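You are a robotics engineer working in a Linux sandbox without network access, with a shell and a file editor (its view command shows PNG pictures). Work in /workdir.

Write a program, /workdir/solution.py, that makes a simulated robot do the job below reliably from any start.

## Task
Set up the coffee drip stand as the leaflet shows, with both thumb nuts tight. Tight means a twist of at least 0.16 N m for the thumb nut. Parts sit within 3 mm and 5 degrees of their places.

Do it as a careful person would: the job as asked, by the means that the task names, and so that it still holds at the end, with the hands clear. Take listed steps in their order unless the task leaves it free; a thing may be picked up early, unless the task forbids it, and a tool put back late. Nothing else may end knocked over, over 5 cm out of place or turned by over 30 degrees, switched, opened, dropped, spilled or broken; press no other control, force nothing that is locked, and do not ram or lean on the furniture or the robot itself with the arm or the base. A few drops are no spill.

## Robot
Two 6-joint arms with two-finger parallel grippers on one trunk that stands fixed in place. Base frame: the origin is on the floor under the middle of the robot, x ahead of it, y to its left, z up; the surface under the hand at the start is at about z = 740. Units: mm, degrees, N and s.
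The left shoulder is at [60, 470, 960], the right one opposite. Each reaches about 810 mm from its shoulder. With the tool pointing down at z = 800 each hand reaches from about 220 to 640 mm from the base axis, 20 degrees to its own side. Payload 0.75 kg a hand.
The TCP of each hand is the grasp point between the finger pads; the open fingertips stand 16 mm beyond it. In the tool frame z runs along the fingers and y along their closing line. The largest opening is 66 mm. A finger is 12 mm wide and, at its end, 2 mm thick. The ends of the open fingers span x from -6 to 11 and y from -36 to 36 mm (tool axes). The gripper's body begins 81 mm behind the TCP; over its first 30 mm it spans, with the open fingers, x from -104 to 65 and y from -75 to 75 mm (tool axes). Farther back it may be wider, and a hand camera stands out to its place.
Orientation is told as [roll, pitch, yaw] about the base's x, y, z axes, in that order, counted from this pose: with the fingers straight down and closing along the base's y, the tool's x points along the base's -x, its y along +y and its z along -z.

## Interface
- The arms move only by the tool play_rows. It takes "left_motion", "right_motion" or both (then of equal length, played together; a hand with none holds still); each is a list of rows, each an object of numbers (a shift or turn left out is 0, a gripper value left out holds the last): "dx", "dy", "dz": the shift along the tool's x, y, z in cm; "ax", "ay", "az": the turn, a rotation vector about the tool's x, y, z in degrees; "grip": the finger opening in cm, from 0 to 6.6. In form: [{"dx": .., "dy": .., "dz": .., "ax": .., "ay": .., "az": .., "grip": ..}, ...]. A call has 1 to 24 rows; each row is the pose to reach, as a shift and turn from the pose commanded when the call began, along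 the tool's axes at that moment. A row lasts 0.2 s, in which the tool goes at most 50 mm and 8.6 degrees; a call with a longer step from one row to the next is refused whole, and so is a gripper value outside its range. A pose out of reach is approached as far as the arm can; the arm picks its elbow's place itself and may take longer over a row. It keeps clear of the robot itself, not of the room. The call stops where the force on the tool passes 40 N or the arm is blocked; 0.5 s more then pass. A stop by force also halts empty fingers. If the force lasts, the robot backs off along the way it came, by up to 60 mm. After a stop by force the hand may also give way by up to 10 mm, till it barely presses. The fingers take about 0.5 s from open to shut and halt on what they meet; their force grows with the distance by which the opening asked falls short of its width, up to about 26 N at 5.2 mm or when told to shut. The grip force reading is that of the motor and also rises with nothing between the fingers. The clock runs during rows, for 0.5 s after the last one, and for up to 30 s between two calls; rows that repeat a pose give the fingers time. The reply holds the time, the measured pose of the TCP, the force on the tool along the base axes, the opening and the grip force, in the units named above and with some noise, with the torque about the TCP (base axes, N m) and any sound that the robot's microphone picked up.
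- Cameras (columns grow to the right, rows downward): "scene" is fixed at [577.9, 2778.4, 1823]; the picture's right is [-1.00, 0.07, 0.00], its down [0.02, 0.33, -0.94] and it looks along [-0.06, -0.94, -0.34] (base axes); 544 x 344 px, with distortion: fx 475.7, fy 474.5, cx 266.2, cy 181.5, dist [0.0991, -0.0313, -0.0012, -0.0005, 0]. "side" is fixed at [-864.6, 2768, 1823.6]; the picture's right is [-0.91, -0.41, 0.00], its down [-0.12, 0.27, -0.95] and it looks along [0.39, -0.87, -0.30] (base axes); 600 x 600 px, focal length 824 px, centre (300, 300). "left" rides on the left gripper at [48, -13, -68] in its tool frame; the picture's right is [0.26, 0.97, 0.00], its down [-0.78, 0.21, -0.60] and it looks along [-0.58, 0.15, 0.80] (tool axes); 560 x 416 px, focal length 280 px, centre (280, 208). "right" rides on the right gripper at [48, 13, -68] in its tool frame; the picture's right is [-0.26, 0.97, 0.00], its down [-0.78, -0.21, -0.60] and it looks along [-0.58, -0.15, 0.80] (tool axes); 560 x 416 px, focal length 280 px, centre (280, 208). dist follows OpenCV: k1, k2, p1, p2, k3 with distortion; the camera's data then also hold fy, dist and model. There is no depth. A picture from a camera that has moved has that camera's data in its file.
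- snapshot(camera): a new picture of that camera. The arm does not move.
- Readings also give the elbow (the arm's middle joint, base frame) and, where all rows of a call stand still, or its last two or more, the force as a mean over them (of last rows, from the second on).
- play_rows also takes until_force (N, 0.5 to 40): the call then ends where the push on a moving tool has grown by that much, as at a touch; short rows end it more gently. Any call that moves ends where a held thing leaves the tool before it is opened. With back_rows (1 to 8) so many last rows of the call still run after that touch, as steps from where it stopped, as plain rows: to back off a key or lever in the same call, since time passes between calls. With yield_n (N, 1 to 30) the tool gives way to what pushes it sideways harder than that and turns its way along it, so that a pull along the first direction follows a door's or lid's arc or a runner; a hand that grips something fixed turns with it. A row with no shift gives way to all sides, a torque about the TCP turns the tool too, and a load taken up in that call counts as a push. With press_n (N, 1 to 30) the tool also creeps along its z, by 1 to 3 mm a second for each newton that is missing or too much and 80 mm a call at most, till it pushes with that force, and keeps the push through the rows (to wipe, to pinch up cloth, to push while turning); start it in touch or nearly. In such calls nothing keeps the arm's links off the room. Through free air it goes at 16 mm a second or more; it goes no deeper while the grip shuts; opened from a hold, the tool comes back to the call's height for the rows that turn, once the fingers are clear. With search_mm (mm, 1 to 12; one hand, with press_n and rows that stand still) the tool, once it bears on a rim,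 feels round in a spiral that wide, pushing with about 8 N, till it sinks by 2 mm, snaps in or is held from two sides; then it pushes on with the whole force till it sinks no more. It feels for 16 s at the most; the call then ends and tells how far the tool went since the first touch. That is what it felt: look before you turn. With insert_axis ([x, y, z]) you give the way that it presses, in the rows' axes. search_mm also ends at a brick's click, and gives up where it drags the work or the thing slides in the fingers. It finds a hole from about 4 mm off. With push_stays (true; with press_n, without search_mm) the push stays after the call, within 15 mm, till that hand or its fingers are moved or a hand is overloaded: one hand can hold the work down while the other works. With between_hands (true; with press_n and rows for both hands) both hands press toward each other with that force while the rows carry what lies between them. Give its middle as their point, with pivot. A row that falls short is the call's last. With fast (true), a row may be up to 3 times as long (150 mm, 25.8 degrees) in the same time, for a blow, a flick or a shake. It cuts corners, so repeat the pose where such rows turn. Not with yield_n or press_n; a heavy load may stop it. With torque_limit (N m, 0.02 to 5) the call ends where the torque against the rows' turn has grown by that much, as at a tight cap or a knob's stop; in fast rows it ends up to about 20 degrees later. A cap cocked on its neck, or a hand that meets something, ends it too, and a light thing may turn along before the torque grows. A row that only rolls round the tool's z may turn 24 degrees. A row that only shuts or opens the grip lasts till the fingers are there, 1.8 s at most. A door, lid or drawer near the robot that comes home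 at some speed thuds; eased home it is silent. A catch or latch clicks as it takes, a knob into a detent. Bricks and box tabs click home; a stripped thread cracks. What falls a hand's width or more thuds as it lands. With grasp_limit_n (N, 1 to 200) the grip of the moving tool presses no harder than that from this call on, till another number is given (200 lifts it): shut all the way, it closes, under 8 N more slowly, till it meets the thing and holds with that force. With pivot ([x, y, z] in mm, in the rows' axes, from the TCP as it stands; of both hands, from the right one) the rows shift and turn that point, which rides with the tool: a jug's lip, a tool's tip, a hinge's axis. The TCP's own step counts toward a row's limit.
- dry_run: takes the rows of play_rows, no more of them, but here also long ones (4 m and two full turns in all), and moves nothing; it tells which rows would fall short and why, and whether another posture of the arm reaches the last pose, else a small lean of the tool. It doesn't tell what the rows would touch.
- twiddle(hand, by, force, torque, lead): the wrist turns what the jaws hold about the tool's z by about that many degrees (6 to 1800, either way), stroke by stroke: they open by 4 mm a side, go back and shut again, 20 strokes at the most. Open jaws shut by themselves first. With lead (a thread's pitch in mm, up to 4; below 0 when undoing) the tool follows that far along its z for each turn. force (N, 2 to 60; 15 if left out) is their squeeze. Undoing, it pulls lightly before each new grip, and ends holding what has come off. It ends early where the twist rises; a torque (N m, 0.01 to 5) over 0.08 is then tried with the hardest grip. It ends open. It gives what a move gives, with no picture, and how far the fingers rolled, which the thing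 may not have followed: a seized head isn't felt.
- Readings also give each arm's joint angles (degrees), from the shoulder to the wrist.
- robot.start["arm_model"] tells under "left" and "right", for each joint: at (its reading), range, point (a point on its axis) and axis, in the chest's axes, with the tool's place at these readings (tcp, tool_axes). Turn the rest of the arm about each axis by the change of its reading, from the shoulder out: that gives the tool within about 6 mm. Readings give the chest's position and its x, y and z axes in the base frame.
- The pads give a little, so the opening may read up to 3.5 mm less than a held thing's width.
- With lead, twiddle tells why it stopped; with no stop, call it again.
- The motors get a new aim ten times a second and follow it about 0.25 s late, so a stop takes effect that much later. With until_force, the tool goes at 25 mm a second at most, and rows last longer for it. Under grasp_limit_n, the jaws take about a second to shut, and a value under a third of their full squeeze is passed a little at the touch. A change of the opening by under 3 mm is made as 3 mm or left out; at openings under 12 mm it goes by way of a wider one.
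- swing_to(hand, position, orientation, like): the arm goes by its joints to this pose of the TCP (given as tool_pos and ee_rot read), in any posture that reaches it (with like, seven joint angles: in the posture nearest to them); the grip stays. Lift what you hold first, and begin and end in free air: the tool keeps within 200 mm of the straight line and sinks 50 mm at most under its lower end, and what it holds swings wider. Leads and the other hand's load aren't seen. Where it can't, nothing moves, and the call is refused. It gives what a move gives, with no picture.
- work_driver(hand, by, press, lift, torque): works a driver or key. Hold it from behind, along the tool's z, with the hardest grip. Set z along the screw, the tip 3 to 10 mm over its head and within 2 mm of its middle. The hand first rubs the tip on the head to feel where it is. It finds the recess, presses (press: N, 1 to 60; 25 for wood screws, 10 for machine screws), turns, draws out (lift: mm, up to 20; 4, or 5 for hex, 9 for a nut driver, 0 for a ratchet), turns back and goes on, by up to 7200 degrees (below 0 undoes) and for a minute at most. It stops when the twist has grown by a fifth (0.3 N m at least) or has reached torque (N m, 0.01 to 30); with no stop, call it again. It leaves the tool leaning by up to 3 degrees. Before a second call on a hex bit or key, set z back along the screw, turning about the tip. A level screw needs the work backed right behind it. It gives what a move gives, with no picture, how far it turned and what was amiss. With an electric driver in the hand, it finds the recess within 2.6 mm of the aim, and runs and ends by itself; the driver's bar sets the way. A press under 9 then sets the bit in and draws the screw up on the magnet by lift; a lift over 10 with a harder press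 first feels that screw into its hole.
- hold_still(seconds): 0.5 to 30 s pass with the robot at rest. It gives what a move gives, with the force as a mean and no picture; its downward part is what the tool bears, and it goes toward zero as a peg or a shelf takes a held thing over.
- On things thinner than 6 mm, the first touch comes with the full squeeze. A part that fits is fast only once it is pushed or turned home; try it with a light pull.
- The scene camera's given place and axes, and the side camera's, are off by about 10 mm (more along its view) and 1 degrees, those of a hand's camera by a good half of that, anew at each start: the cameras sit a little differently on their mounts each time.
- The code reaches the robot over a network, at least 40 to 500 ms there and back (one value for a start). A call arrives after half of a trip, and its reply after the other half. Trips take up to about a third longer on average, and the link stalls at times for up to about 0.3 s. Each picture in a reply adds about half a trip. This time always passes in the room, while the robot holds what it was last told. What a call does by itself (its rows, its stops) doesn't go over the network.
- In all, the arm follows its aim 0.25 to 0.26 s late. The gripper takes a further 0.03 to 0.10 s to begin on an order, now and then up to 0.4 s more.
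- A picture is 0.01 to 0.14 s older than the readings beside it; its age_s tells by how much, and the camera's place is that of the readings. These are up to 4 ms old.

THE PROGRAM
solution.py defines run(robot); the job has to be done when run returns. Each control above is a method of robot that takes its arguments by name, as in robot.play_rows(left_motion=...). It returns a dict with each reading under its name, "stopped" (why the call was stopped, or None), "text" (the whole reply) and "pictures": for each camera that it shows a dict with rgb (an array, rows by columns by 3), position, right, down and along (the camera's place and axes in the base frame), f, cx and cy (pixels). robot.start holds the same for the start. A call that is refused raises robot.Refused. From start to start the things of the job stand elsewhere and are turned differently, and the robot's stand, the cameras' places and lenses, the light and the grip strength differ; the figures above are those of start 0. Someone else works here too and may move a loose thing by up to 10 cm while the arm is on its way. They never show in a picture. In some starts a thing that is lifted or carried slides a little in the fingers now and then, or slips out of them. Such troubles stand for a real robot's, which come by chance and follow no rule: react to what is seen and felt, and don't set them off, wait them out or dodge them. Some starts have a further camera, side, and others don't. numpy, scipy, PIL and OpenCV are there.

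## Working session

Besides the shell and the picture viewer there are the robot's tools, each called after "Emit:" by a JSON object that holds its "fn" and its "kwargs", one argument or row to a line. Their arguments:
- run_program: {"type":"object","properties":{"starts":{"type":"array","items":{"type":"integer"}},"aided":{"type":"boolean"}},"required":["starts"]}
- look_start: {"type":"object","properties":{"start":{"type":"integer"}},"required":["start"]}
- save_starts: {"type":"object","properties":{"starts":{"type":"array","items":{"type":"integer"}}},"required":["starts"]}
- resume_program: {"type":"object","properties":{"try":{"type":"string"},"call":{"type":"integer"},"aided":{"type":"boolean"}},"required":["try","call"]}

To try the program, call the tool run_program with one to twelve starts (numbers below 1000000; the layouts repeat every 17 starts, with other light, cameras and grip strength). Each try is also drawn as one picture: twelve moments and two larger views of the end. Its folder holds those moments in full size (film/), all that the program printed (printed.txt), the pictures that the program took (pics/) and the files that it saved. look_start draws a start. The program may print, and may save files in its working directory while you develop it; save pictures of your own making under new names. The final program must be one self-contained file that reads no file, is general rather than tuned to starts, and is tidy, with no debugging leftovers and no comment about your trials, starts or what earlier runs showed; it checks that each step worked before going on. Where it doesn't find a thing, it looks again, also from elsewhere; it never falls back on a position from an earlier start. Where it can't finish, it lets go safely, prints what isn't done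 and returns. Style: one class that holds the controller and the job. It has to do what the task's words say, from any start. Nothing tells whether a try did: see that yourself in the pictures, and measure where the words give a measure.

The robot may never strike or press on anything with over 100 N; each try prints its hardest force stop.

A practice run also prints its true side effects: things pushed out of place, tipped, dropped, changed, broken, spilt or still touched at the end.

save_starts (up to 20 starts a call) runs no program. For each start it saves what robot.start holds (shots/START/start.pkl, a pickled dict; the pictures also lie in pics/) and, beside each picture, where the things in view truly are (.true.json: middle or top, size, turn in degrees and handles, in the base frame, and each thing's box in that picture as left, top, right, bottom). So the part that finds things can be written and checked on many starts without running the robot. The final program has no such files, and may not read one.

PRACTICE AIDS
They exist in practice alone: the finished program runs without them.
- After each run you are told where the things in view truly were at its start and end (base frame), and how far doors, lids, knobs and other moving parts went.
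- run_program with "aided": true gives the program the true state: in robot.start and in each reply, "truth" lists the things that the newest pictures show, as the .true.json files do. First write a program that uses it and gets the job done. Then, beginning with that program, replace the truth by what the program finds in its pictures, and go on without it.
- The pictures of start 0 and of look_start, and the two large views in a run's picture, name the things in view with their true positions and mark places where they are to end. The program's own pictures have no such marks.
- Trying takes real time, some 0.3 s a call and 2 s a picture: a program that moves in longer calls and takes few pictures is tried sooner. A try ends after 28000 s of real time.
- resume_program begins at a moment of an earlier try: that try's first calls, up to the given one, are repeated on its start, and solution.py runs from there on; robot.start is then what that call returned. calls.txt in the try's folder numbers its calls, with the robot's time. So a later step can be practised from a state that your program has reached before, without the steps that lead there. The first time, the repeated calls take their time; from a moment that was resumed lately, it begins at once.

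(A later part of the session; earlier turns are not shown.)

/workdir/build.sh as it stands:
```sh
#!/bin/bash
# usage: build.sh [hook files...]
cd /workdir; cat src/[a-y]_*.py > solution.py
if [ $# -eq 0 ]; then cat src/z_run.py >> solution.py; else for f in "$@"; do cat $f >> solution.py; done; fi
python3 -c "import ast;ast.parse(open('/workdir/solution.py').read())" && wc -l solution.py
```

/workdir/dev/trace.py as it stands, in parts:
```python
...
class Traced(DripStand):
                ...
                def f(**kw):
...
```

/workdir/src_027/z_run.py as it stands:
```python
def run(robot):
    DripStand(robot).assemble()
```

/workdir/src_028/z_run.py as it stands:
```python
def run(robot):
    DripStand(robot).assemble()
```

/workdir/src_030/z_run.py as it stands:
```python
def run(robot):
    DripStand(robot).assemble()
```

```bash
cd /workdir; for r in runs/031_*; do echo $r; grep -E "MISS|rub |WORKED|SOCKET|FOLLOWED post|SETBACK|end off" $r/log.txt | sed -E 's/rub ([0-9.]+) .*\| off/rub \1 off/; s/ sd .*//' | cut -c1-4,11-90 | tr -s ' ' | tr '\n' ';'; echo; done
```

```text
runs/031_start221
 86 MISS BY [ 1.8 -7.8 0. ]; 91 rub 0 off [ 4.2 -10.8 24.1] tilt 1.0; 93 rub 1.5 off [ 5.4 -11.3 23.9] tilt 1.2; 95 rub 3.0 off [ 3.7 -11.6 23.9] tilt 1.1; 97 rub 4.5 off [ 4.7 -11.2 23.5] tilt 1.0; 97 WORKED False; 113 rub 0 off [ 2.1 -1.3 25.6] tilt 0.6; 115 rub 1.5 off [ 0.9 -1.5 22.1] tilt 0.4; 117 rub 3.0 off [ 0.6 -0.9 17.6] tilt 0.2; 118 rub 0 off [ 0.8 -1.2 13.1] tilt 0.3; 119 rub 0 off [ 0.6 -1.1 9.3] tilt 0.3; 120 rub 0 off [ 1.1 -1.5 6.6] tilt 0.5; 121 rub 0 off [ 1.2 -2.2 6.6] tilt 0.5; 123 rub 1.5 off [ 0.9 -3.4 4.5] tilt 0.2; 123 WORKED False; 138 rub 0 off [ 0.4 0.1 15.4] tilt 0.2; 139 rub 0 off [ 0.5 -0.8 10.9] tilt 0.3; 140 rub 0 off [ 0.5 -0.6 4.4]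 tilt 0.3; 141 rub 0 off [ 0.5 -0.3 0.4] tilt 0.2; 141 WORKED True; 147 end off [ 0.5 -0.9 -0.2] tilt 0.2; 169 FOLLOWED post 0.46 [ 4.1 0. 2.7 0. -2.9 -0. ]; 175 MISS BY [ 3. -1.7 0. ]; 180 rub 0 off [ 6.3 -3.3 24.1] tilt 0.8; 182 rub 1.5 off [ 6.9 -3.8 24.2] tilt 1.2; 184 rub 3.0 off [ 7.5 -4.4 24.1] tilt 1.3; 186 rub 4.5 off [ 7.6 -5.7 24.1] tilt 1.5; 186 WORKED False; 201 rub 0 off [ 1. -0.5 14.6] tilt 0.2; 202 rub 0 off [0.3 0.1 7. ] tilt 0.1; 203 rub 0 off [ 0.7 -0.1 0.1] tilt 0.2; 203 WORKED True; 209 end off [ 0.1 0.3 -0.2] tilt 0.2;
runs/031_start224
 71 MISS BY [7.8 1.8 0. ]; 74 rub 0 off [ 8.6 -0.5 23.8] tilt 0.7; 76 rub 1.5 off [ 9.1 -0.1 24.3] tilt 0.7; 78 rub 3.0 off [10.6 -0.9 23.8] tilt 1.0; 80 rub 4.5 off [ 9.6 -2.6 23.6] tilt 1.3; 80 WORKED False; 98 rub 0 off [ 0.4 -1.1 20. ] tilt 0.4; 99 rub 0 off [ 0.8 -0.6 14.7] tilt 0.3; 100 rub 0 off [-0.3 -0.1 6.2] tilt 0.1; 101 rub 0 off [ 0.4 -0.6 -0.2] tilt 0.2; 101 WORKED True; 107 end off [ 0.2 -0.8 -0.1] tilt 0.1; 128 FOLLOWED post 0.46 [ 5. 0. 2.9 0.1 -3.1 -0.2]; 134 MISS BY [-3. -1.8 0. ]; 138 rub 0 off [ 1.2 -2.5 23.3] tilt 0.9; 140 rub 1.5 off [ 1.1 -2.6 23.3] tilt 1.0; 142 rub 3.0 off [ 1.2 -2.6 23.1] tilt 1.0; 144 rub 4.5 off [ 0.9 -2.9 22.7] tilt 0.8; 144 WORKED False; 157 rub 0 off [ 2.2 -1. 23.1] tilt 0.7; 159 rub 1.5 off [ 2.5 -1.8 23.2] tilt 0.9; 161 rub 3.0 off [-0.8 0.1 14.6] tilt 0.1; 162 rub 0 off [-0.8 0.5 5.9] tilt 0.2; 163 rub 0 off [ 0. 0.2 -0.5] tilt 0.2; 167 IN SOCKET True; 167 WORKED True; 173 end off [ 0.4 -0.9 -0.1] tilt 0.2;
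runs/031_start225
 100 rub 0 off [2.6 1.1 2.2] tilt 0.3; 100 WORKED True; 102 end off [2.5 1.2 0.1] tilt 0.0; 126 MISS BY [-6.6 -4.5 0. ]; 131 rub 0 off [-0.3 -6.2 25.1] tilt 1.5; 133 rub 1.5 off [-2.7 -6.1 24.9] tilt 1.0; 135 rub 3.0 off [-2.5 -6.8 24.7] tilt 1.0; 137 rub 4.5 off [-2.4 -6. 24.5] tilt 1.1; 137 WORKED False; 148 rub 0 off [-0.2 -0.5 16.4] tilt 0.1; 149 rub 0 off [ 0.1 -0.2 12.3] tilt 0.3; 150 rub 0 off [ 0.3 -0.8 8.2] tilt 0.3; 151 rub 0 off [-0.1 -0.2 1.7] tilt 0.2; 151 WORKED True; 157 end off [-0.3 -0.2 -0.1] tilt 0.1; 185 MISS BY [-0.9 -3.4 0. ]; 188 rub 0 off [ 2.8 -0.9 23.9] tilt 0.9; 190 rub 1.5 off [ 1.7 -1.8 24.2] tilt 1.0; 192 rub 3.0 off [ 2.4 -0.8 23.7] tilt 0.8; 194 rub 4.5 off [ 2. -0.7 22.6] tilt 0.7; 194 WORKED False; 203 FOLLOWED post 0.24 [-3.9 -0.5 -0.5 -0.3 3.5 0.1]; 208 rub 0 off [ 5.3 0.8 24.8] tilt 1.2; 210 rub 1.5 off [-1. 1.2 15.4] tilt 0.1; 211 rub 0 off [-1.8 0.8 8.1] tilt 0.2; 212 rub 0 off [-1.6 0.9 1.6] tilt 0.2; 216 IN SOCKET True; 216 WORKED True; 222 end off [ 0.1 -0.2 -0.1] tilt 0.0;
runs/031_start235
 90 FOLLOWED post 0.42 [-0.3 -2.5 0.7 -1.8 0.4 -0.1]; 92 rub 0 off [0.7 0.4 0.1] tilt 0.1; 92 WORKED True; 94 end off [ 1.2 -0.2 0. ] tilt 0.0; 117 MISS BY [-2.5 2.5 0. ]; 120 rub 0 off [ 0.7 4. 24.5] tilt 0.9; 122 rub 1.5 off [ 1.2 4.5 24.4] tilt 1.1; 124 rub 3.0 off [ 0.9 4.7 24.6] tilt 1.1; 126 rub 4.5 off [ 0.7 5.7 24.6] tilt 1.2; 126 WORKED False; 137 rub 0 off [-0.2 -1.1 13.8] tilt 0.3; 138 rub 0 off [ 0.1 -1.3 4.6] tilt 0.2; 139 rub 0 off [ 0.6 -0.5 0.3] tilt 0.2; 139 WORKED True; 145 end off [ 0.3 -0.5 0.1] tilt 0.2; 171 MISS BY [1.4 7.9 0. ]; 176 rub 0 off [ 3.5 6.3 24.3] tilt 0.8; 178 rub 1.5 off [ 4.7 6. 24.3] tilt 1.0; 180 rub 3.0 off [ 3.2 6.2 24.8] tilt 0.9; 182 rub 4.5 off [ 5.1 4.7 24.3] tilt 1.3; 182 WORKED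 False; 192 rub 0 off [-0.7 0.6 15.5] tilt 0.1; 193 rub 0 off [-0.6 0.2 5.5] tilt 0.2; 194 rub 0 off [-0. -0.4 0.3] tilt 0.2; 194 WORKED True; 200 end off [ 0.1 -0.5 -0.2] tilt 0.1;
runs/031_start249
 77 rub 0 off [ 0. -0.2 -0.2] tilt 0.2; 77 WORKED True; 79 end off [-0.1 1.5 -0. ] tilt 0.0; 102 rub 0 off [-0.6 -1.3 -0.6] tilt 0.1; 102 WORKED True; 104 end off [-0.4 -1.7 -0.1] tilt 0.0; 129 MISS BY [ 0.2 -3.5 0. ]; 134 rub 0 off [ 3.6 -6.1 23.9] tilt 0.9; 136 rub 1.5 off [ 3.6 -5.4 23.8] tilt 1.0; 138 rub 3.0 off [ 3.8 -5.2 23.8] tilt 0.8; 140 rub 4.5 off [ 0.5 -1.8 12.6] tilt 0.3; 141 rub 0 off [ 0.2 -1.4 2.9] tilt 0.2; 142 rub 0 off [ 0.3 -1.6 -0.2] tilt 0.4; 146 IN SOCKET True; 146 WORKED True; 152 end off [-0.4 -0.1 -0.2] tilt 0.2; 177 MISS BY [-3. 7.4 0. ]; 181 rub 0 off [-0. 8.7 23.3] tilt 0.8; 183 rub 1.5 off [ 1. 8.8 23.3] tilt 1.1; 185 rub 3.0 off [-0.7 9.2 23.8] tilt 0.9; 187 rub 4.5 off [-0.4 9. 23.5] tilt 1.0; 187 WORKED False; 194 FOLLOWED post 0.03 [10.7 -0. 1. 0. -6.3 0. ]; 201 rub 0 off [ 0.4 0.5 14.2] tilt 0.1; 202 rub 0 off [ 0.2 -0.3 6.2] tilt 0.2; 203 rub 0 off [0.3 0.1 0.2] tilt 0.1; 203 WORKED True; 209 end off [ 0.4 0.2 -0.3] tilt 0.4;
```

```bash
cd /workdir && ./build.sh && cp solution.py solution_032.py && wc -l solution.py && python3 -m py_compile solution.py && diff solution_030.py solution.py; grep -n "open(\|truth\|import " solution.py
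```

```text
2025 solution.py
2025 solution.py
1783,1785c1783,1787
<         """Lowers the load into its seat. Where it is held up, it is rubbed round in growing circles."""
<         radius, aside, height = 0, np.zeros(3), self.off_seat(arm.load, seat)[Z]
<         while radius < 5:
---
>         """Lowers the load into its seat. Where it is held up, it is rubbed round in growing circles.
> 
>         Three rounds are the most, since rubbing makes the load creep in the fingers."""
>         radius, rounds, aside, height = 0, 0, np.zeros(3), self.off_seat(arm.load, seat)[Z]
>         while rounds <= 3:
1791c1793
<                 return True
---
>                 return self.in_socket(arm, seat) if rounds and seat.final and seat.kind == 'post' else True
1794a1797
>             rounds += radius > 0
1795a1799,1804
> 
>     def in_socket(self, arm, seat):
>         """Looks whether a post has truly gone in. If it has only given way in the fingers, it would topple when let go."""
>         self.loosen(arm.load, 3 * IN_HAND)
>         quality = max(self.look(eye, arm.load) or 0 for eye in (arm, self.other(arm)))
>         return quality > GOOD_FIT and tilt_of(self.where(arm.load)) < 7 * DEG and self.off_seat(arm.load, seat)[Z] < 7
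7:from types import SimpleNamespace as Record
9:import cv2
10:import numpy as np
11:from scipy.optimize import linear_sum_assignment
12:from scipy.spatial.transform import Rotation
```

Emit:
{"fn": "run_program", "kwargs": {
  "starts": [255,256,257,259,260,261,262,264,266,267,269,271]
}}

```text
start 255: the program ran to its end; ended at 1876 s after 872 calls; force stops 0; side effects: none; picture: runs/032_start255/film.png
truly, at the start (base frame, mm): drip pan middle [574.0, 412.0, 757.0], turned 91.0 degrees; drip grid middle [538.0, -275.0, 766.0], turned -90.0 degrees; stand bridge middle [326.0, 74.0, 762.0], turned -96.0 degrees; coffee brush middle [320.0, -360.0, 787.0], turned -90.0 degrees; coffee beaker middle [422.0, 230.0, 785.0], turned -90.0 degrees; filter cup middle [418.0, -177.0, 777.0], turned 87.0 degrees; press disc middle [417.0, -398.0, 767.0], turned -103.0 degrees; filter lid middle [320.0, -220.0, 761.0], turned 55.0 degrees; stand post middle [380.0, 415.0, 825.0], turned -90.0 degrees; coffee beaker middle [536.0, 224.0, 785.0], turned 86.0 degrees; filter cup middle [430.0, -283.0, 777.0], turned -90.0 degrees; press disc middle [293.0, -428.0, 764.0], turned -179.0 degrees; filter lid middle [316.0, 340.0, 761.0], turned -166.0 degrees; stand post middle [445.0, 415.0, 825.0], turned -90.0 degrees; thumb nut middle [309.0, 427.0, 755.0], turned -129.0 degrees; thumb nut middle [436.0, 374.0, 755.0], turned 176.0 degrees
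truly, at the end (base frame, mm): drip pan middle [461.0, 16.0, 775.0], turned -90.0 degrees; drip grid middle [461.0, 16.0, 788.0], turned -90.0 degrees; stand bridge middle [460.0, 16.0, 902.0], turned -90.0 degrees; coffee brush middle [460.0, 16.0, 917.0], turned -120.0 degrees; coffee beaker middle [461.0, 67.0, 821.0], turned 4.0 degrees; filter cup middle [460.0, -36.0, 921.0], turned 176.0 degrees; press disc middle [461.0, 67.0, 930.0], turned 17.0 degrees; filter lid middle [460.0, -35.0, 957.0], turned -19.0 degrees; stand post middle [460.0, 145.0, 843.0], turned -2.0 degrees; coffee beaker middle [460.0, -37.0, 821.0], turned 130.0 degrees; filter cup middle [460.0, 67.0, 921.0], turned -138.0 degrees; press disc middle [461.0, -36.0, 930.0], turned -5.0 degrees; filter lid middle [461.0, 67.0, 957.0], turned -1.0 degrees; stand post middle [460.0, -115.0, 843.0], turned -93.0 degrees; thumb nut middle [460.0, 145.0, 915.0], turned -154.0 degrees; thumb nut middle [460.0, -115.0, 915.0], turned -60.0 degrees

start 256: the program ran to its end; ended at 2076 s after 1094 calls; force stops 1, the hardest at 40 N; side effects: none; picture: runs/032_start256/film.png
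truly, at the start (base frame, mm): drip pan middle [673.0, 364.0, 757.0], turned 160.0 degrees; drip grid middle [638.0, -275.0, 766.0], turned -90.0 degrees; stand bridge middle [392.0, 31.0, 762.0], turned -90.0 degrees; coffee brush middle [420.0, -360.0, 787.0], turned -90.0 degrees; coffee beaker middle [508.0, 239.0, 785.0], turned -70.0 degrees; filter cup middle [530.0, -195.0, 777.0], turned -90.0 degrees; press disc middle [436.0, -206.0, 767.0], turned 85.0 degrees; filter lid middle [440.0, -275.0, 761.0], turned -90.0 degrees; stand post middle [480.0, 415.0, 825.0], turned -90.0 degrees; coffee beaker middle [510.0, 348.0, 785.0], turned 25.0 degrees; filter cup middle [530.0, -283.0, 777.0], turned -90.0 degrees; press disc middle [486.0, -408.0, 767.0], turned 161.0 degrees; filter lid middle [372.0, 434.0, 759.0], turned -128.0 degrees; stand post middle [545.0, 415.0, 825.0], turned -90.0 degrees; thumb nut middle [652.0, 167.0, 755.0], turned -151.0 degrees; thumb nut middle [361.0, 256.0, 749.0], turned 120.0 degrees
truly, at the end (base frame, mm): drip pan middle [561.0, 14.0, 775.0], turned 90.0 degrees; drip grid middle [562.0, 14.0, 788.0], turned -90.0 degrees; stand bridge middle [561.0, 14.0, 902.0], turned -90.0 degrees; coffee brush middle [561.0, 14.0, 917.0], turned -15.0 degrees; coffee beaker middle [562.0, -38.0, 821.0], turned -130.0 degrees; filter cup middle [561.0, -37.0, 921.0], turned -136.0 degrees; press disc middle [560.0, -37.0, 930.0], turned 55.0 degrees; filter lid middle [560.0, -37.0, 957.0], turned -27.0 degrees; stand post middle [560.0, 145.0, 843.0], turned -2.0 degrees; coffee beaker middle [561.0, 66.0, 821.0], turned -94.0 degrees; filter cup middle [561.0, 67.0, 921.0], turned -149.0 degrees; press disc middle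 [562.0, 66.0, 930.0], turned 89.0 degrees; filter lid middle [561.0, 67.0, 957.0], turned 66.0 degrees; stand post middle [560.0, -115.0, 843.0], turned 88.0 degrees; thumb nut middle [560.0, -115.0, 915.0], turned 171.0 degrees; thumb nut middle [560.0, 145.0, 915.0], turned 91.0 degrees
setback: the pan sits askew
setback: the right arm was stopped: stopped in row 5 (right hand): the force on the tool passed its limit at 40 N (the readings are from after the stop); the commanded pose is now the measured one
setback: the right arm was stopped: out of reach
setback: the right arm was stopped: out of reach
setback: the right arm was stopped: out of reach
setback: the right arm was stopped: out of reach

start 257: the program ran to its end; ended at 2705 s after 1151 calls; force stops 0; side effects: none; picture: runs/032_start257/film.png
truly, at the start (base frame, mm): drip pan middle [632.0, 255.0, 757.0], turned -90.0 degrees; drip grid middle [638.0, -325.0, 766.0], turned -90.0 degrees; stand bridge middle [418.0, -35.0, 762.0], turned -90.0 degrees; coffee brush middle [420.0, -410.0, 787.0], turned -90.0 degrees; coffee beaker middle [514.0, 199.0, 785.0], turned -100.0 degrees; filter cup middle [607.0, -484.0, 773.0], turned -171.0 degrees; press disc middle [534.0, -249.0, 767.0], turned 13.0 degrees; filter lid middle [482.0, -441.0, 761.0], turned -74.0 degrees; stand post middle [480.0, 365.0, 825.0], turned -90.0 degrees; coffee beaker middle [382.0, 343.0, 785.0], turned 87.0 degrees; filter cup middle [482.0, -349.0, 777.0], turned 154.0 degrees; press disc middle [363.0, -316.0, 766.0], turned -91.0 degrees; filter lid middle [376.0, 248.0, 761.0], turned -81.0 degrees; stand post middle [545.0, 365.0, 825.0], turned -90.0 degrees; thumb nut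 middle [419.0, 158.0, 755.0], turned -135.0 degrees; thumb nut middle [360.0, 163.0, 749.0], turned 126.0 degrees
truly, at the end (base frame, mm): drip pan middle [561.0, -35.0, 775.0], turned -90.0 degrees; drip grid middle [561.0, -35.0, 788.0], turned -90.0 degrees; stand bridge middle [560.0, -35.0, 902.0], turned -90.0 degrees; coffee brush middle [560.0, -35.0, 917.0], turned -107.0 degrees; coffee beaker middle [562.0, -86.0, 821.0], turned 168.0 degrees; filter cup middle [559.0, 17.0, 921.0], turned -49.0 degrees; press disc middle [560.0, 17.0, 930.0], turned -34.0 degrees; filter lid middle [560.0, -86.0, 957.0], turned -119.0 degrees; stand post middle [559.0, 95.0, 843.0], turned -1.0 degrees; coffee beaker middle [561.0, 18.0, 821.0], turned -6.0 degrees; filter cup middle [559.0, -86.0, 921.0], turned 78.0 degrees; press disc middle [560.0, -87.0, 930.0], turned 167.0 degrees; filter lid middle [559.0, 17.0, 957.0], turned -156.0 degrees; stand post middle [560.0, -164.0, 843.0], turned -2.0 degrees; thumb nut middle [560.0, -164.0, 915.0], turned 45.0 degrees; thumb nut middle [559.0, 95.0, 915.0], turned -36.0 degrees
setback: the left arm was stopped: stopped in row 8 (left hand): the held thing left the tool; the commanded pose is now the measured one
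setback: the grid sits askew
setback: the nut is not where it was
setback: the right arm was stopped: stopped in row 8 (right hand): the held thing left the tool; the commanded pose is now the measured one
setback: the cup is not where it was
setback: the right arm was stopped: stopped in row 7 (right hand): the held thing left the tool; the commanded pose is now the measured one

start 259: the program ran to its end; ended at 1898 s after 1019 calls; force stops 0; side effects: none; picture: runs/032_start259/film.png
truly, at the start (base frame, mm): drip pan middle [582.0, 205.0, 757.0], turned -90.0 degrees; drip grid middle [588.0, -375.0, 766.0], turned -90.0 degrees; stand bridge middle [368.0, -85.0, 762.0], turned -90.0 degrees; coffee brush middle [370.0, -460.0, 787.0], turned -90.0 degrees; coffee beaker middle [472.0, 130.0, 785.0], turned -90.0 degrees; filter cup middle [480.0, -295.0, 777.0], turned -90.0 degrees; press disc middle [336.0, -286.0, 767.0], turned -158.0 degrees; filter lid middle [366.0, -371.0, 761.0], turned 180.0 degrees; stand post middle [430.0, 315.0, 825.0], turned -90.0 degrees; coffee beaker middle [494.0, 242.0, 785.0], turned -179.0 degrees; filter cup middle [452.0, -464.0, 777.0], turned 102.0 degrees; press disc middle [546.0, -524.0, 765.0], turned -114.0 degrees; filter lid middle [378.0, 250.0, 761.0], turned -90.0 degrees; stand post middle [495.0, 315.0, 825.0], turned -90.0 degrees; thumb nut middle [308.0, 303.0, 754.0], turned -89.0 degrees; thumb nut middle [582.0, 356.0, 749.0], turned -85.0 degrees
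truly, at the end (base frame, mm): drip pan middle [510.0, -85.0, 775.0], turned -90.0 degrees; drip grid middle [510.0, -85.0, 788.0], turned -90.0 degrees; stand bridge middle [510.0, -85.0, 902.0], turned -90.0 degrees; coffee brush middle [509.0, -85.0, 917.0], turned -120.0 degrees; coffee beaker middle [510.0, -138.0, 821.0], turned -151.0 degrees; filter cup middle [509.0, -33.0, 921.0], turned -142.0 degrees; press disc middle [510.0, -137.0, 930.0], turned 127.0 degrees; filter lid middle [510.0, -138.0, 957.0], turned 105.0 degrees; stand post middle [509.0, 45.0, 843.0], turned -2.0 degrees; coffee beaker middle [510.0, -33.0, 821.0], turned 90.0 degrees; filter cup middle [510.0, -137.0, 921.0], turned -168.0 degrees; press disc middle [509.0, -34.0, 930.0], turned 35.0 degrees; filter lid middle [508.0, -33.0, 957.0], turned -153.0 degrees; stand post middle [510.0, -215.0, 843.0], turned 179.0 degrees; thumb nut middle [510.0, -214.0, 915.0], turned -23.0 degrees; thumb nut middle [509.0, 45.0, 915.0], turned -18.0 degrees
setback: the left arm was stopped: stopped in row 7 (left hand): the held thing left the tool; the commanded pose is now the measured one
setback: the beaker sits askew
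setback: the lid is not where it was

start 260: the program ran to its end; ended at 1788 s after 983 calls; force stops 0; side effects: none; picture: runs/032_start260/film.png
truly, at the start (base frame, mm): drip pan middle [653.0, 352.0, 756.0], turned -50.0 degrees; drip grid middle [645.0, -381.0, 762.0], turned -176.0 degrees; stand bridge middle [355.0, -53.0, 762.0], turned 87.0 degrees; coffee brush middle [370.0, -410.0, 787.0], turned -90.0 degrees; coffee beaker middle [556.0, 178.0, 785.0], turned -159.0 degrees; filter cup middle [584.0, -280.0, 777.0], turned 139.0 degrees; press disc middle [322.0, -251.0, 767.0], turned -77.0 degrees; filter lid middle [358.0, -340.0, 761.0], turned 59.0 degrees; stand post middle [430.0, 365.0, 825.0], turned -90.0 degrees; coffee beaker middle [343.0, 390.0, 785.0], turned 119.0 degrees; filter cup middle [480.0, -333.0, 777.0], turned -90.0 degrees; press disc middle [432.0, -454.0, 767.0], turned -126.0 degrees; filter lid middle [378.0, 300.0, 761.0], turned -90.0 degrees; stand post middle [495.0, 365.0, 825.0], turned -90.0 degrees; thumb nut middle [339.0, 174.0, 755.0], turned 33.0 degrees; thumb nut middle [311.0, 315.0, 749.0], turned 64.0 degrees
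truly, at the end (base frame, mm): drip pan middle [511.0, -35.0, 775.0], turned -90.0 degrees; drip grid middle [511.0, -35.0, 788.0], turned 90.0 degrees; stand bridge middle [511.0, -35.0, 902.0], turned 90.0 degrees; coffee brush middle [512.0, -34.0, 917.0], turned 60.0 degrees; coffee beaker middle [512.0, 17.0, 821.0], turned -153.0 degrees; filter cup middle [511.0, 17.0, 921.0], turned 123.0 degrees; press disc middle [511.0, 16.0, 930.0], turned 13.0 degrees; filter lid middle [510.0, -87.0, 957.0], turned 164.0 degrees; stand post middle [510.0, 95.0, 843.0], turned -1.0 degrees; coffee beaker middle [512.0, -87.0, 821.0], turned -167.0 degrees; filter cup middle [511.0, -87.0, 921.0], turned -1.0 degrees; press disc middle [510.0, -87.0, 930.0], turned -156.0 degrees; filter lid middle [511.0, 17.0, 957.0], turned -45.0 degrees; stand post middle [510.0, -165.0, 843.0], turned -3.0 degrees; thumb nut middle [510.0, -165.0, 915.0], turned 152.0 degrees; thumb nut middle [510.0, 95.0, 915.0], turned 13.0 degrees
setback: the pan cannot be seated as it is held
setback: the beaker sits askew

start 261: the program ran to its end; ended at 2314 s after 1221 calls; force stops 0; side effects: none; picture: runs/032_start261/film.png
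truly, at the start (base frame, mm): drip pan middle [682.0, 255.0, 757.0], turned -90.0 degrees; drip grid middle [746.0, -361.0, 762.0], turned -125.0 degrees; stand bridge middle [468.0, -35.0, 762.0], turned -90.0 degrees; coffee brush middle [470.0, -410.0, 787.0], turned -90.0 degrees; coffee beaker middle [574.0, 195.0, 785.0], turned 91.0 degrees; filter cup middle [580.0, -245.0, 777.0], turned -90.0 degrees; press disc middle [451.0, -235.0, 767.0], turned -102.0 degrees; filter lid middle [490.0, -325.0, 761.0], turned -90.0 degrees; stand post middle [530.0, 365.0, 825.0], turned -90.0 degrees; coffee beaker middle [443.0, 394.0, 785.0], turned 123.0 degrees; filter cup middle [580.0, -333.0, 777.0], turned -90.0 degrees; press disc middle [463.0, -478.0, 764.0], turned -134.0 degrees; filter lid middle [456.0, 260.0, 761.0], turned -80.0 degrees; stand post middle [595.0, 365.0, 825.0], turned -90.0 degrees; thumb nut middle [501.0, 152.0, 755.0], turned -49.0 degrees; thumb nut middle [414.0, 148.0, 753.0], turned -87.0 degrees
truly, at the end (base frame, mm): drip pan middle [612.0, -34.0, 775.0], turned -90.0 degrees; drip grid middle [612.0, -34.0, 788.0], turned -90.0 degrees; stand bridge middle [612.0, -34.0, 902.0], turned -91.0 degrees; coffee brush middle [612.0, -34.0, 917.0], turned 0.0 degrees; coffee beaker middle [612.0, 18.0, 821.0], turned 0.0 degrees; filter cup middle [611.0, -87.0, 921.0], turned -135.0 degrees; filter lid middle [611.0, -86.0, 957.0], turned -16.0 degrees; stand post middle [612.0, -164.0, 843.0], turned 177.0 degrees; coffee beaker middle [612.0, -87.0, 821.0], turned -1.0 degrees; filter cup middle [612.0, 17.0, 921.0], turned -154.0 degrees; press disc middle [611.0, -87.0, 930.0], turned 60.0 degrees; filter lid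 middle [612.0, 17.0, 957.0], turned -170.0 degrees; stand post middle [612.0, 96.0, 843.0], turned -2.0 degrees; thumb nut middle [612.0, -164.0, 915.0], turned -168.0 degrees; thumb nut middle [612.0, 96.0, 915.0], turned -37.0 degrees
setback: the fingers are held up at the beaker
setback: the beaker sits askew

start 262: the program ran to its end; ended at 1699 s after 845 calls; force stops 0; side effects: none; picture: runs/032_start262/film.png
truly, at the start (base frame, mm): drip pan middle [635.0, 381.0, 757.0], turned 124.0 degrees; drip grid middle [588.0, -325.0, 766.0], turned -90.0 degrees; stand bridge middle [368.0, -35.0, 762.0], turned -90.0 degrees; coffee brush middle [370.0, -410.0, 787.0], turned -90.0 degrees; coffee beaker middle [549.0, 174.0, 785.0], turned -100.0 degrees; filter cup middle [418.0, -242.0, 777.0], turned -135.0 degrees; press disc middle [335.0, -250.0, 767.0], turned 79.0 degrees; filter lid middle [390.0, -325.0, 761.0], turned -90.0 degrees; stand post middle [430.0, 365.0, 825.0], turned -90.0 degrees; coffee beaker middle [450.0, 289.0, 785.0], turned -176.0 degrees; filter cup middle [483.0, -348.0, 777.0], turned -102.0 degrees; press disc middle [379.0, -472.0, 766.0], turned -124.0 degrees; filter lid middle [340.0, 409.0, 758.0], turned -147.0 degrees; stand post middle [495.0, 365.0, 825.0], turned -90.0 degrees; thumb nut middle [321.0, 188.0, 755.0], turned 50.0 degrees; thumb nut middle [363.0, 315.0, 755.0], turned -71.0 degrees
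truly, at the end (base frame, mm): drip pan middle [511.0, -35.0, 775.0], turned 90.0 degrees; drip grid middle [511.0, -34.0, 788.0], turned -91.0 degrees; stand bridge middle [510.0, -35.0, 902.0], turned -90.0 degrees; coffee brush middle [510.0, -34.0, 917.0], turned -120.0 degrees; coffee beaker middle [511.0, -86.0, 821.0], turned -72.0 degrees; filter cup middle [511.0, -86.0, 921.0], turned -48.0 degrees; press disc middle [511.0, -86.0, 930.0], turned 151.0 degrees; filter lid middle [511.0, -86.0, 957.0], turned -1.0 degrees; stand post middle [511.0, 95.0, 843.0], turned -93.0 degrees; coffee beaker middle [511.0, 18.0, 821.0], turned 78.0 degrees; filter cup middle [510.0, 17.0, 921.0], turned -133.0 degrees; press disc middle [509.0, 16.0, 930.0], turned 31.0 degrees; filter lid middle [510.0, 17.0, 957.0], turned 62.0 degrees; stand post middle [510.0, -165.0, 843.0], turned -3.0 degrees; thumb nut middle [510.0, -165.0, 915.0], turned -175.0 degrees; thumb nut middle [511.0, 95.0, 915.0], turned -50.0 degrees

start 264: the program ran to its end; ended at 1903 s after 960 calls; force stops 0; side effects: none; picture: runs/032_start264/film.png
truly, at the start (base frame, mm): drip pan middle [626.0, 329.0, 757.0], turned 134.0 degrees; drip grid middle [601.0, -443.0, 762.0], turned -76.0 degrees; stand bridge middle [385.0, -21.0, 762.0], turned 85.0 degrees; coffee brush middle [370.0, -410.0, 787.0], turned -90.0 degrees; coffee beaker middle [462.0, 267.0, 785.0], turned 90.0 degrees; filter cup middle [555.0, -241.0, 777.0], turned 105.0 degrees; press disc middle [371.0, -302.0, 767.0], turned 143.0 degrees; filter lid middle [458.0, -444.0, 761.0], turned 141.0 degrees; stand post middle [430.0, 365.0, 825.0], turned -90.0 degrees; coffee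 beaker middle [565.0, 172.0, 785.0], turned 5.0 degrees; filter cup middle [480.0, -333.0, 777.0], turned -90.0 degrees; press disc middle [345.0, -479.0, 764.0], turned 121.0 degrees; filter lid middle [340.0, 340.0, 761.0], turned -100.0 degrees; stand post middle [495.0, 365.0, 825.0], turned -90.0 degrees; thumb nut middle [311.0, 194.0, 749.0], turned 86.0 degrees; thumb nut middle [373.0, 237.0, 755.0], turned -136.0 degrees
truly, at the end (base frame, mm): drip pan middle [509.0, -34.0, 775.0], turned 90.0 degrees; drip grid middle [509.0, -34.0, 788.0], turned -90.0 degrees; stand bridge middle [510.0, -34.0, 902.0], turned 90.0 degrees; coffee brush middle [509.0, -34.0, 917.0], turned -103.0 degrees; coffee beaker middle [509.0, 18.0, 821.0], turned 1.0 degrees; filter cup middle [509.0, 17.0, 921.0], turned 46.0 degrees; filter lid middle [509.0, -86.0, 957.0], turned 112.0 degrees; stand post middle [509.0, 95.0, 843.0], turned -2.0 degrees; coffee beaker middle [510.0, -87.0, 821.0], turned -37.0 degrees; filter cup middle [510.0, -86.0, 921.0], turned 1.0 degrees; press disc middle [510.0, -86.0, 930.0], turned -90.0 degrees; filter lid middle [508.0, 17.0, 957.0], turned -39.0 degrees; stand post middle [510.0, -165.0, 843.0], turned -2.0 degrees; thumb nut middle [510.0, -165.0, 915.0], turned 57.0 degrees; thumb nut middle [509.0, 95.0, 915.0], turned -39.0 degrees
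setback: the beaker sits askew

start 266: the program ran to its end; ended at 1827 s after 986 calls; force stops 0; side effects: none; picture: runs/032_start266/film.png
truly, at the start (base frame, mm): drip pan middle [638.0, 197.0, 757.0], turned 72.0 degrees; drip grid middle [647.0, -491.0, 762.0], turned 176.0 degrees; stand bridge middle [368.0, -135.0, 762.0], turned -90.0 degrees; coffee brush middle [370.0, -510.0, 787.0], turned -90.0 degrees; coffee beaker middle [460.0, 164.0, 785.0], turned -17.0 degrees; filter cup middle [480.0, -345.0, 777.0], turned -90.0 degrees; press disc middle [485.0, -420.0, 767.0], turned 53.0 degrees; filter lid middle [390.0, -425.0, 761.0], turned -90.0 degrees; stand post middle [430.0, 265.0, 825.0], turned -90.0 degrees; coffee beaker middle [328.0, 183.0, 785.0], turned -13.0 degrees; filter cup middle [573.0, -396.0, 777.0], turned 97.0 degrees; press disc middle [313.0, -344.0, 766.0], turned -100.0 degrees; filter lid middle [354.0, 275.0, 761.0], turned -62.0 degrees; stand post middle [495.0, 265.0, 825.0], turned -90.0 degrees; thumb nut middle [361.0, 112.0, 755.0], turned -133.0 degrees; thumb nut middle [605.0, -87.0, 755.0], turned 173.0 degrees
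truly, at the end (base frame, mm): drip pan middle [510.0, -134.0, 775.0], turned 90.0 degrees; drip grid middle [510.0, -134.0, 788.0], turned -90.0 degrees; stand bridge middle [510.0, -135.0, 902.0], turned -90.0 degrees; coffee brush middle [510.0, -135.0, 917.0], turned -121.0 degrees; coffee beaker middle [510.0, -82.0, 821.0], turned -78.0 degrees; filter cup middle [510.0, -187.0, 921.0], turned 116.0 degrees; press disc middle [510.0, -187.0, 930.0], turned -95.0 degrees; filter lid middle [510.0, -187.0, 957.0], turned 104.0 degrees; stand post middle [510.0, -265.0, 843.0], turned 88.0 degrees; coffee beaker middle [510.0, -186.0, 821.0], turned 1.0 degrees; filter cup middle [509.0, -84.0, 921.0], turned -173.0 degrees; press disc middle [509.0, -84.0, 930.0], turned 123.0 degrees; filter lid middle [510.0, -84.0, 957.0], turned -152.0 degrees; stand post middle [510.0, -4.0, 843.0], turned -92.0 degrees; thumb nut middle [510.0, -4.0, 915.0], turned 76.0 degrees; thumb nut middle [510.0, -265.0, 915.0], turned -51.0 degrees
setback: the post sits askew

start 267: the program ran to its end; ended at 2426 s after 1205 calls; force stops 0; side effects: none; picture: runs/032_start267/film.png
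truly, at the start (base frame, mm): drip pan middle [689.0, 324.0, 757.0], turned 22.0 degrees; drip grid middle [675.0, -334.0, 762.0], turned -30.0 degrees; stand bridge middle [418.0, 15.0, 762.0], turned -90.0 degrees; coffee brush middle [420.0, -360.0, 787.0], turned -90.0 degrees; coffee beaker middle [522.0, 230.0, 785.0], turned -90.0 degrees; filter cup middle [556.0, -180.0, 777.0], turned 89.0 degrees; press disc middle [380.0, -172.0, 767.0], turned 1.0 degrees; filter lid middle [413.0, -257.0, 761.0], turned 135.0 degrees; stand post middle [480.0, 415.0, 825.0], turned -90.0 degrees; coffee beaker middle [522.0, 320.0, 785.0], turned -90.0 degrees; filter cup middle [635.0, -188.0, 777.0], turned 150.0 degrees; press disc middle [504.0, -377.0, 767.0], turned 175.0 degrees; filter lid middle [413.0, 226.0, 761.0], turned 12.0 degrees; stand post middle [545.0, 415.0, 825.0], turned -90.0 degrees; thumb nut middle [650.0, 95.0, 755.0], turned 74.0 degrees; thumb nut middle [363.0, 309.0, 752.0], turned 43.0 degrees
truly, at the end (base frame, mm): drip pan middle [559.0, 15.0, 775.0], turned -90.0 degrees; drip grid middle [559.0, 15.0, 788.0], turned -90.0 degrees; stand bridge middle [560.0, 14.0, 902.0], turned -90.0 degrees; coffee brush middle [561.0, 15.0, 917.0], turned 135.0 degrees; coffee beaker middle [560.0, -37.0, 821.0], turned -150.0 degrees; filter cup middle [561.0, -37.0, 921.0], turned 41.0 degrees; press disc middle [559.0, 67.0, 930.0], turned 60.0 degrees; filter lid middle [561.0, -37.0, 957.0], turned -149.0 degrees; stand post middle [560.0, 145.0, 843.0], turned 178.0 degrees; coffee beaker middle [559.0, 68.0, 821.0], turned -166.0 degrees; filter cup middle [560.0, 67.0, 921.0], turned 139.0 degrees; press disc middle [561.0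, -36.0, 930.0], turned 162.0 degrees; filter lid middle [560.0, 67.0, 957.0], turned -51.0 degrees; stand post middle [560.0, -115.0, 843.0], turned -2.0 degrees; thumb nut middle [560.0, 144.0, 915.0], turned -99.0 degrees; thumb nut middle [560.0, -115.0, 915.0], turned 122.0 degrees
setback: the pan sits askew
setback: the right arm was stopped: stopped in row 6 (right hand): the held thing left the tool; the commanded pose is now the measured one
setback: the grid sits askew
setback: the fingers are held up at the post
setback: the left arm was stopped: stopped in row 6 (left hand): the held thing left the tool; the commanded pose is now the measured one
setback: the left arm was stopped: stopped in row 8 (left hand): the held thing left the tool; the commanded pose is now the measured one

start 269: the program ran to its end; ended at 1746 s after 870 calls; force stops 0; side effects: none; picture: runs/032_start269/film.png
truly, at the start (base frame, mm): drip pan middle [590.0, 387.0, 757.0], turned 93.0 degrees; drip grid middle [588.0, -325.0, 766.0], turned -90.0 degrees; stand bridge middle [368.0, -35.0, 762.0], turned -90.0 degrees; coffee brush middle [370.0, -410.0, 787.0], turned -90.0 degrees; coffee beaker middle [376.0, 290.0, 785.0], turned -100.0 degrees; filter cup middle [480.0, -245.0, 777.0], turned -90.0 degrees; press disc middle [332.0, -254.0, 767.0], turned 153.0 degrees; filter lid middle [395.0, -345.0, 761.0], turned 96.0 degrees; stand post middle [430.0, 365.0, 825.0], turned -90.0 degrees; coffee beaker middle [656.0, 220.0, 782.0], turned 8.0 degrees; filter cup middle [546.0, -485.0, 773.0], turned 31.0 degrees; press disc middle [470.0, -321.0, 767.0], turned -162.0 degrees; filter lid middle [356.0, 375.0, 761.0], turned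 96.0 degrees; stand post middle [495.0, 365.0, 825.0], turned -90.0 degrees; thumb nut middle [328.0, 185.0, 755.0], turned -8.0 degrees; thumb nut middle [581.0, 227.0, 755.0], turned -26.0 degrees
truly, at the end (base frame, mm): drip pan middle [510.0, -35.0, 775.0], turned 90.0 degrees; drip grid middle [509.0, -35.0, 788.0], turned -89.0 degrees; stand bridge middle [509.0, -34.0, 902.0], turned -90.0 degrees; coffee brush middle [509.0, -34.0, 917.0], turned 76.0 degrees; coffee beaker middle [509.0, 17.0, 821.0], turned 171.0 degrees; filter cup middle [508.0, 17.0, 921.0], turned 0.0 degrees; press disc middle [510.0, -86.0, 930.0], turned -131.0 degrees; filter lid middle [509.0, -86.0, 957.0], turned -173.0 degrees; stand post middle [509.0, 95.0, 843.0], turned -2.0 degrees; coffee beaker middle [511.0, -87.0, 821.0], turned -21.0 degrees; filter cup middle [510.0, -86.0, 921.0], turned 168.0 degrees; press disc middle [507.0, 17.0, 930.0], turned -71.0 degrees; filter lid middle [508.0, 17.0, 957.0], turned 137.0 degrees; stand post middle [510.0, -165.0, 843.0], turned 88.0 degrees; thumb nut middle [510.0, -164.0, 915.0], turned 115.0 degrees; thumb nut middle [509.0, 95.0, 915.0], turned -39.0 degrees
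setback: the left arm was stopped: stopped in row 6 (left hand): the held thing left the tool; the commanded pose is now the measured one

start 271: the program ran to its end; ended at 1891 s after 977 calls; force stops 0; side effects: none; picture: runs/032_start271/film.png
truly, at the start (base frame, mm): drip pan middle [683.0, 362.0, 757.0], turned -77.0 degrees; drip grid middle [686.0, -359.0, 762.0], turned -90.0 degrees; stand bridge middle [418.0, 15.0, 762.0], turned -90.0 degrees; coffee brush middle [420.0, -360.0, 787.0], turned -90.0 degrees; coffee beaker middle [522.0, 230.0, 785.0], turned -90.0 degrees; filter cup middle [618.0, -182.0, 777.0], turned -15.0 degrees; press disc middle [509.0, -180.0, 767.0], turned -108.0 degrees; filter lid middle [504.0, -421.0, 760.0], turned 148.0 degrees; stand post middle [480.0, 415.0, 825.0], turned -90.0 degrees; coffee beaker middle [556.0, 346.0, 785.0], turned 59.0 degrees; filter cup middle [545.0, -270.0, 777.0], turned 99.0 degrees; press disc middle [595.0, -413.0, 767.0], turned -155.0 degrees; filter lid middle [421.0, 305.0, 761.0], turned -102.0 degrees; stand post middle [545.0, 415.0, 825.0], turned -90.0 degrees; thumb nut middle [430.0, 213.0, 755.0], turned -90.0 degrees; thumb nut middle [363.0, 374.0, 751.0], turned -64.0 degrees
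truly, at the end (base frame, mm): drip pan middle [561.0, 14.0, 775.0], turned -90.0 degrees; drip grid middle [561.0, 15.0, 788.0], turned -90.0 degrees; stand bridge middle [561.0, 16.0, 902.0], turned -90.0 degrees; coffee brush middle [560.0, 16.0, 917.0], turned -14.0 degrees; coffee beaker middle [561.0, -37.0, 821.0], turned -149.0 degrees; filter cup middle [561.0, -36.0, 921.0], turned -46.0 degrees; press disc middle [562.0, -36.0, 930.0], turned -138.0 degrees; filter lid middle [561.0, -36.0, 957.0], turned -108.0 degrees; coffee beaker middle [560.0, 67.0, 821.0], turned -61.0 degrees; filter cup middle [561.0, 67.0, 921.0], turned 38.0 degrees; press disc middle [560.0, 67.0, 930.0], turned -142.0 degrees; filter lid middle [561.0, 67.0, 957.0], turned -162.0 degrees; stand post middle [560.0, -115.0, 843.0], turned 178.0 degrees; thumb nut middle [560.0, 145.0, 915.0], turned -178.0 degrees; thumb nut middle [560.0, -115.0, 915.0], turned -31.0 degrees
```

```bash
cd /workdir && cmp solution.py solution_032.py && for d in runs/032_start*; do echo "== $d"; ls $d | tr '\n' ' '; echo; tail -n 4 $d/printed.txt | cut -c1-200; done; cat dev/lastpics.py; head -5 runs/032_start256/calls.txt
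```

```text
== runs/032_start255
calls.txt film film.png pics printed.txt solution.py 
== runs/032_start256
calls.txt film film.png pics printed.txt solution.py 
setback: the right arm was stopped: out of reach
setback: the right arm was stopped: out of reach
setback: the right arm was stopped: out of reach
setback: the right arm was stopped: out of reach
== runs/032_start257
calls.txt film film.png pics printed.txt solution.py 
setback: the nut is not where it was
setback: the right arm was stopped: stopped in row 8 (right hand): the held thing left the tool; the commanded pose is now the measured one
setback: the cup is not where it was
setback: the right arm was stopped: stopped in row 7 (right hand): the held thing left the tool; the commanded pose is now the measured one
== runs/032_start259
calls.txt film film.png pics printed.txt solution.py 
setback: the left arm was stopped: stopped in row 7 (left hand): the held thing left the tool; the commanded pose is now the measured one
setback: the beaker sits askew
setback: the lid is not where it was
== runs/032_start260
calls.txt film film.png pics printed.txt solution.py 
setback: the pan cannot be seated as it is held
setback: the beaker sits askew
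== runs/032_start261
calls.txt film film.png pics printed.txt solution.py 
setback: the fingers are held up at the beaker
setback: the beaker sits askew
== runs/032_start262
calls.txt film film.png pics printed.txt solution.py 
== runs/032_start264
calls.txt film film.png pics printed.txt solution.py 
setback: the beaker sits askew
== runs/032_start266
calls.txt film film.png pics printed.txt solution.py 
setback: the post sits askew
== runs/032_start267
calls.txt film film.png pics printed.txt solution.py 
setback: the grid sits askew
setback: the fingers are held up at the post
setback: the left arm was stopped: stopped in row 6 (left hand): the held thing left the tool; the commanded pose is now the measured one
setback: the left arm was stopped: stopped in row 8 (left hand): the held thing left the tool; the commanded pose is now the measured one
== runs/032_start269
calls.txt film film.png pics printed.txt solution.py 
setback: the left arm was stopped: stopped in row 6 (left hand): the held thing left the tool; the commanded pose is now the measured one
== runs/032_start271
calls.txt film film.png pics printed.txt solution.py 
"""lastpics.py run... : the picture before each run's lids go on is picked by hand; shows every 3rd of the last 40"""
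exec(open('/workdir/dev/lib.py').read())
ims=[]
for r in sys.argv[2:]:
    F=sorted(glob.glob(f'/workdir/runs/{r}/pics/*.png'),key=lambda f:int(os.path.basename(f).split('_')[0]))
    for f in [F[int(k)] for k in sys.argv[1].split(',')]:
        im=np.ascontiguousarray(shown(develop(np.array(Image.open(f).convert('RGB'))).image)); cv2.putText(im,r[-3:]+' '+os.path.basename(f)[:-4],(4,20),0,.7,(255,0,0),2); ims.append(im)
sheet(ims,len(sys.argv[1].split(',')),scale=.55)
1 2.4 s play_rows
2 6.5 s play_rows
3 10.7 s play_rows
4 11.8 s hold_still
5 11.9 s snapshot
```

View /workdir/runs/032_start271/film.png

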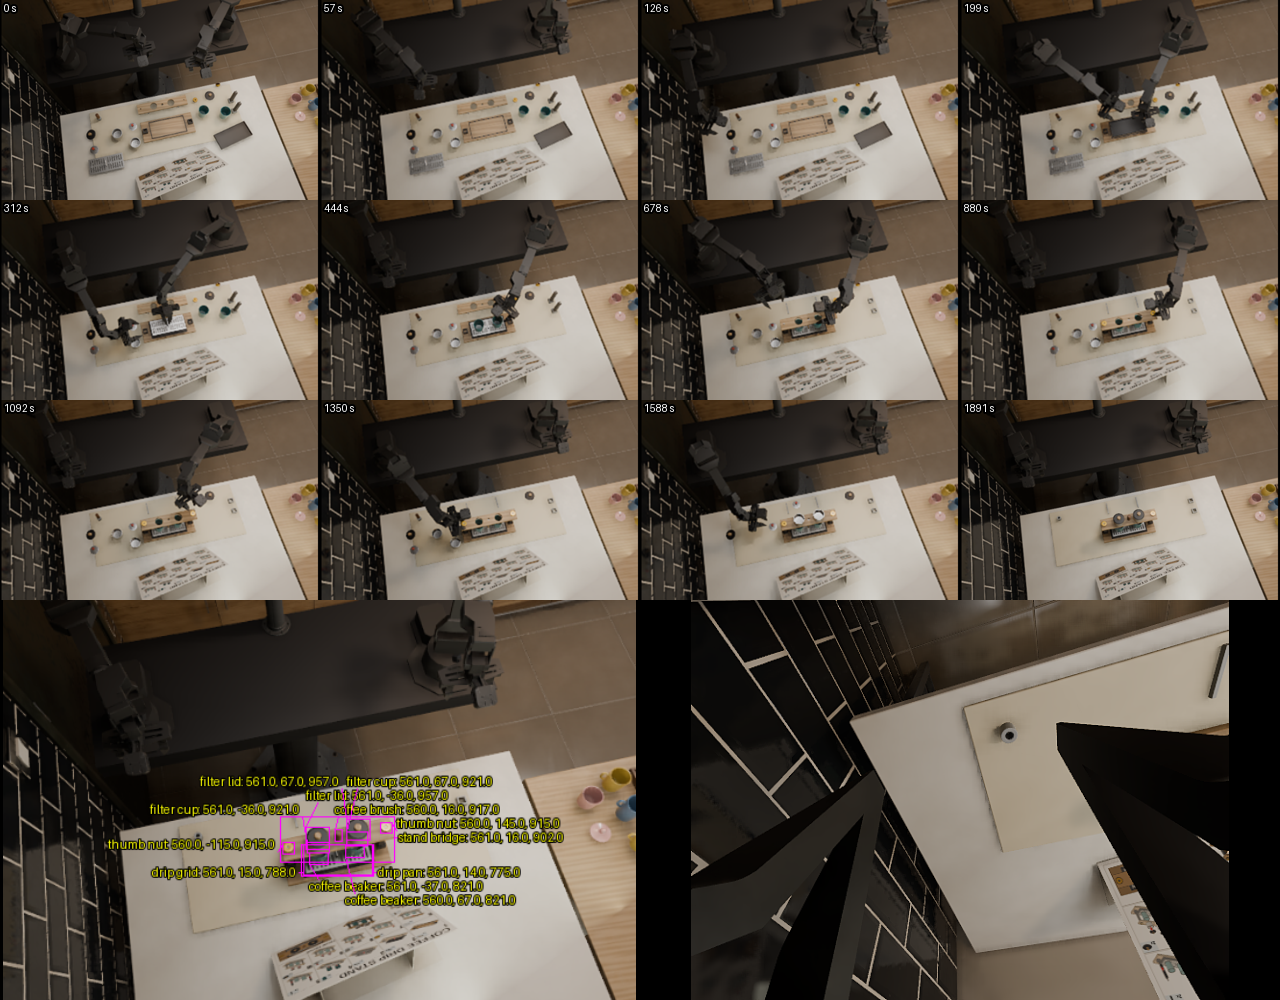

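```bash
cd /workdir && python3 dev/lastpics.py -27,-23,-19,-15,-2 032_start261 032_start264 032_start271 && cp v/a.png v/last032.png; ls runs/032_start261/film; python3 - <<'E'
from PIL import Image
import glob
rows=[]
for s in (261,264,271):
    F=sorted(glob.glob(f'/workdir/runs/032_start{s}/film/*.png'))
    print(s,[f.split('/')[-1] for f in F], Image.open(F[0]).size)
E
```

```text
00_0s.png
01_52s.png
02_134s.png
03_226s.png
04_358s.png
05_562s.png
06_776s.png
07_1018s.png
08_1255s.png
09_1550s.png
10_1905s.png
11_2314s.png
261 ['00_0s.png', '01_52s.png', '02_134s.png', '03_226s.png', '04_358s.png', '05_562s.png', '06_776s.png', '07_1018s.png', '08_1255s.png', '09_1550s.png', '10_1905s.png', '11_2314s.png'] (640, 400)
264 ['00_0s.png', '01_58s.png', '02_123s.png', '03_209s.png', '04_298s.png', '05_475s.png', '06_652s.png', '07_944s.png', '08_1105s.png', '09_1369s.png', '10_1601s.png', '11_1903s.png'] (640, 400)
271 ['00_0s.png', '01_57s.png', '02_126s.png', '03_199s.png', '04_312s.png', '05_444s.png', '06_678s.png', '07_880s.png', '08_1092s.png', '09_1350s.png', '10_1588s.png', '11_1891s.png'] (640, 400)
```

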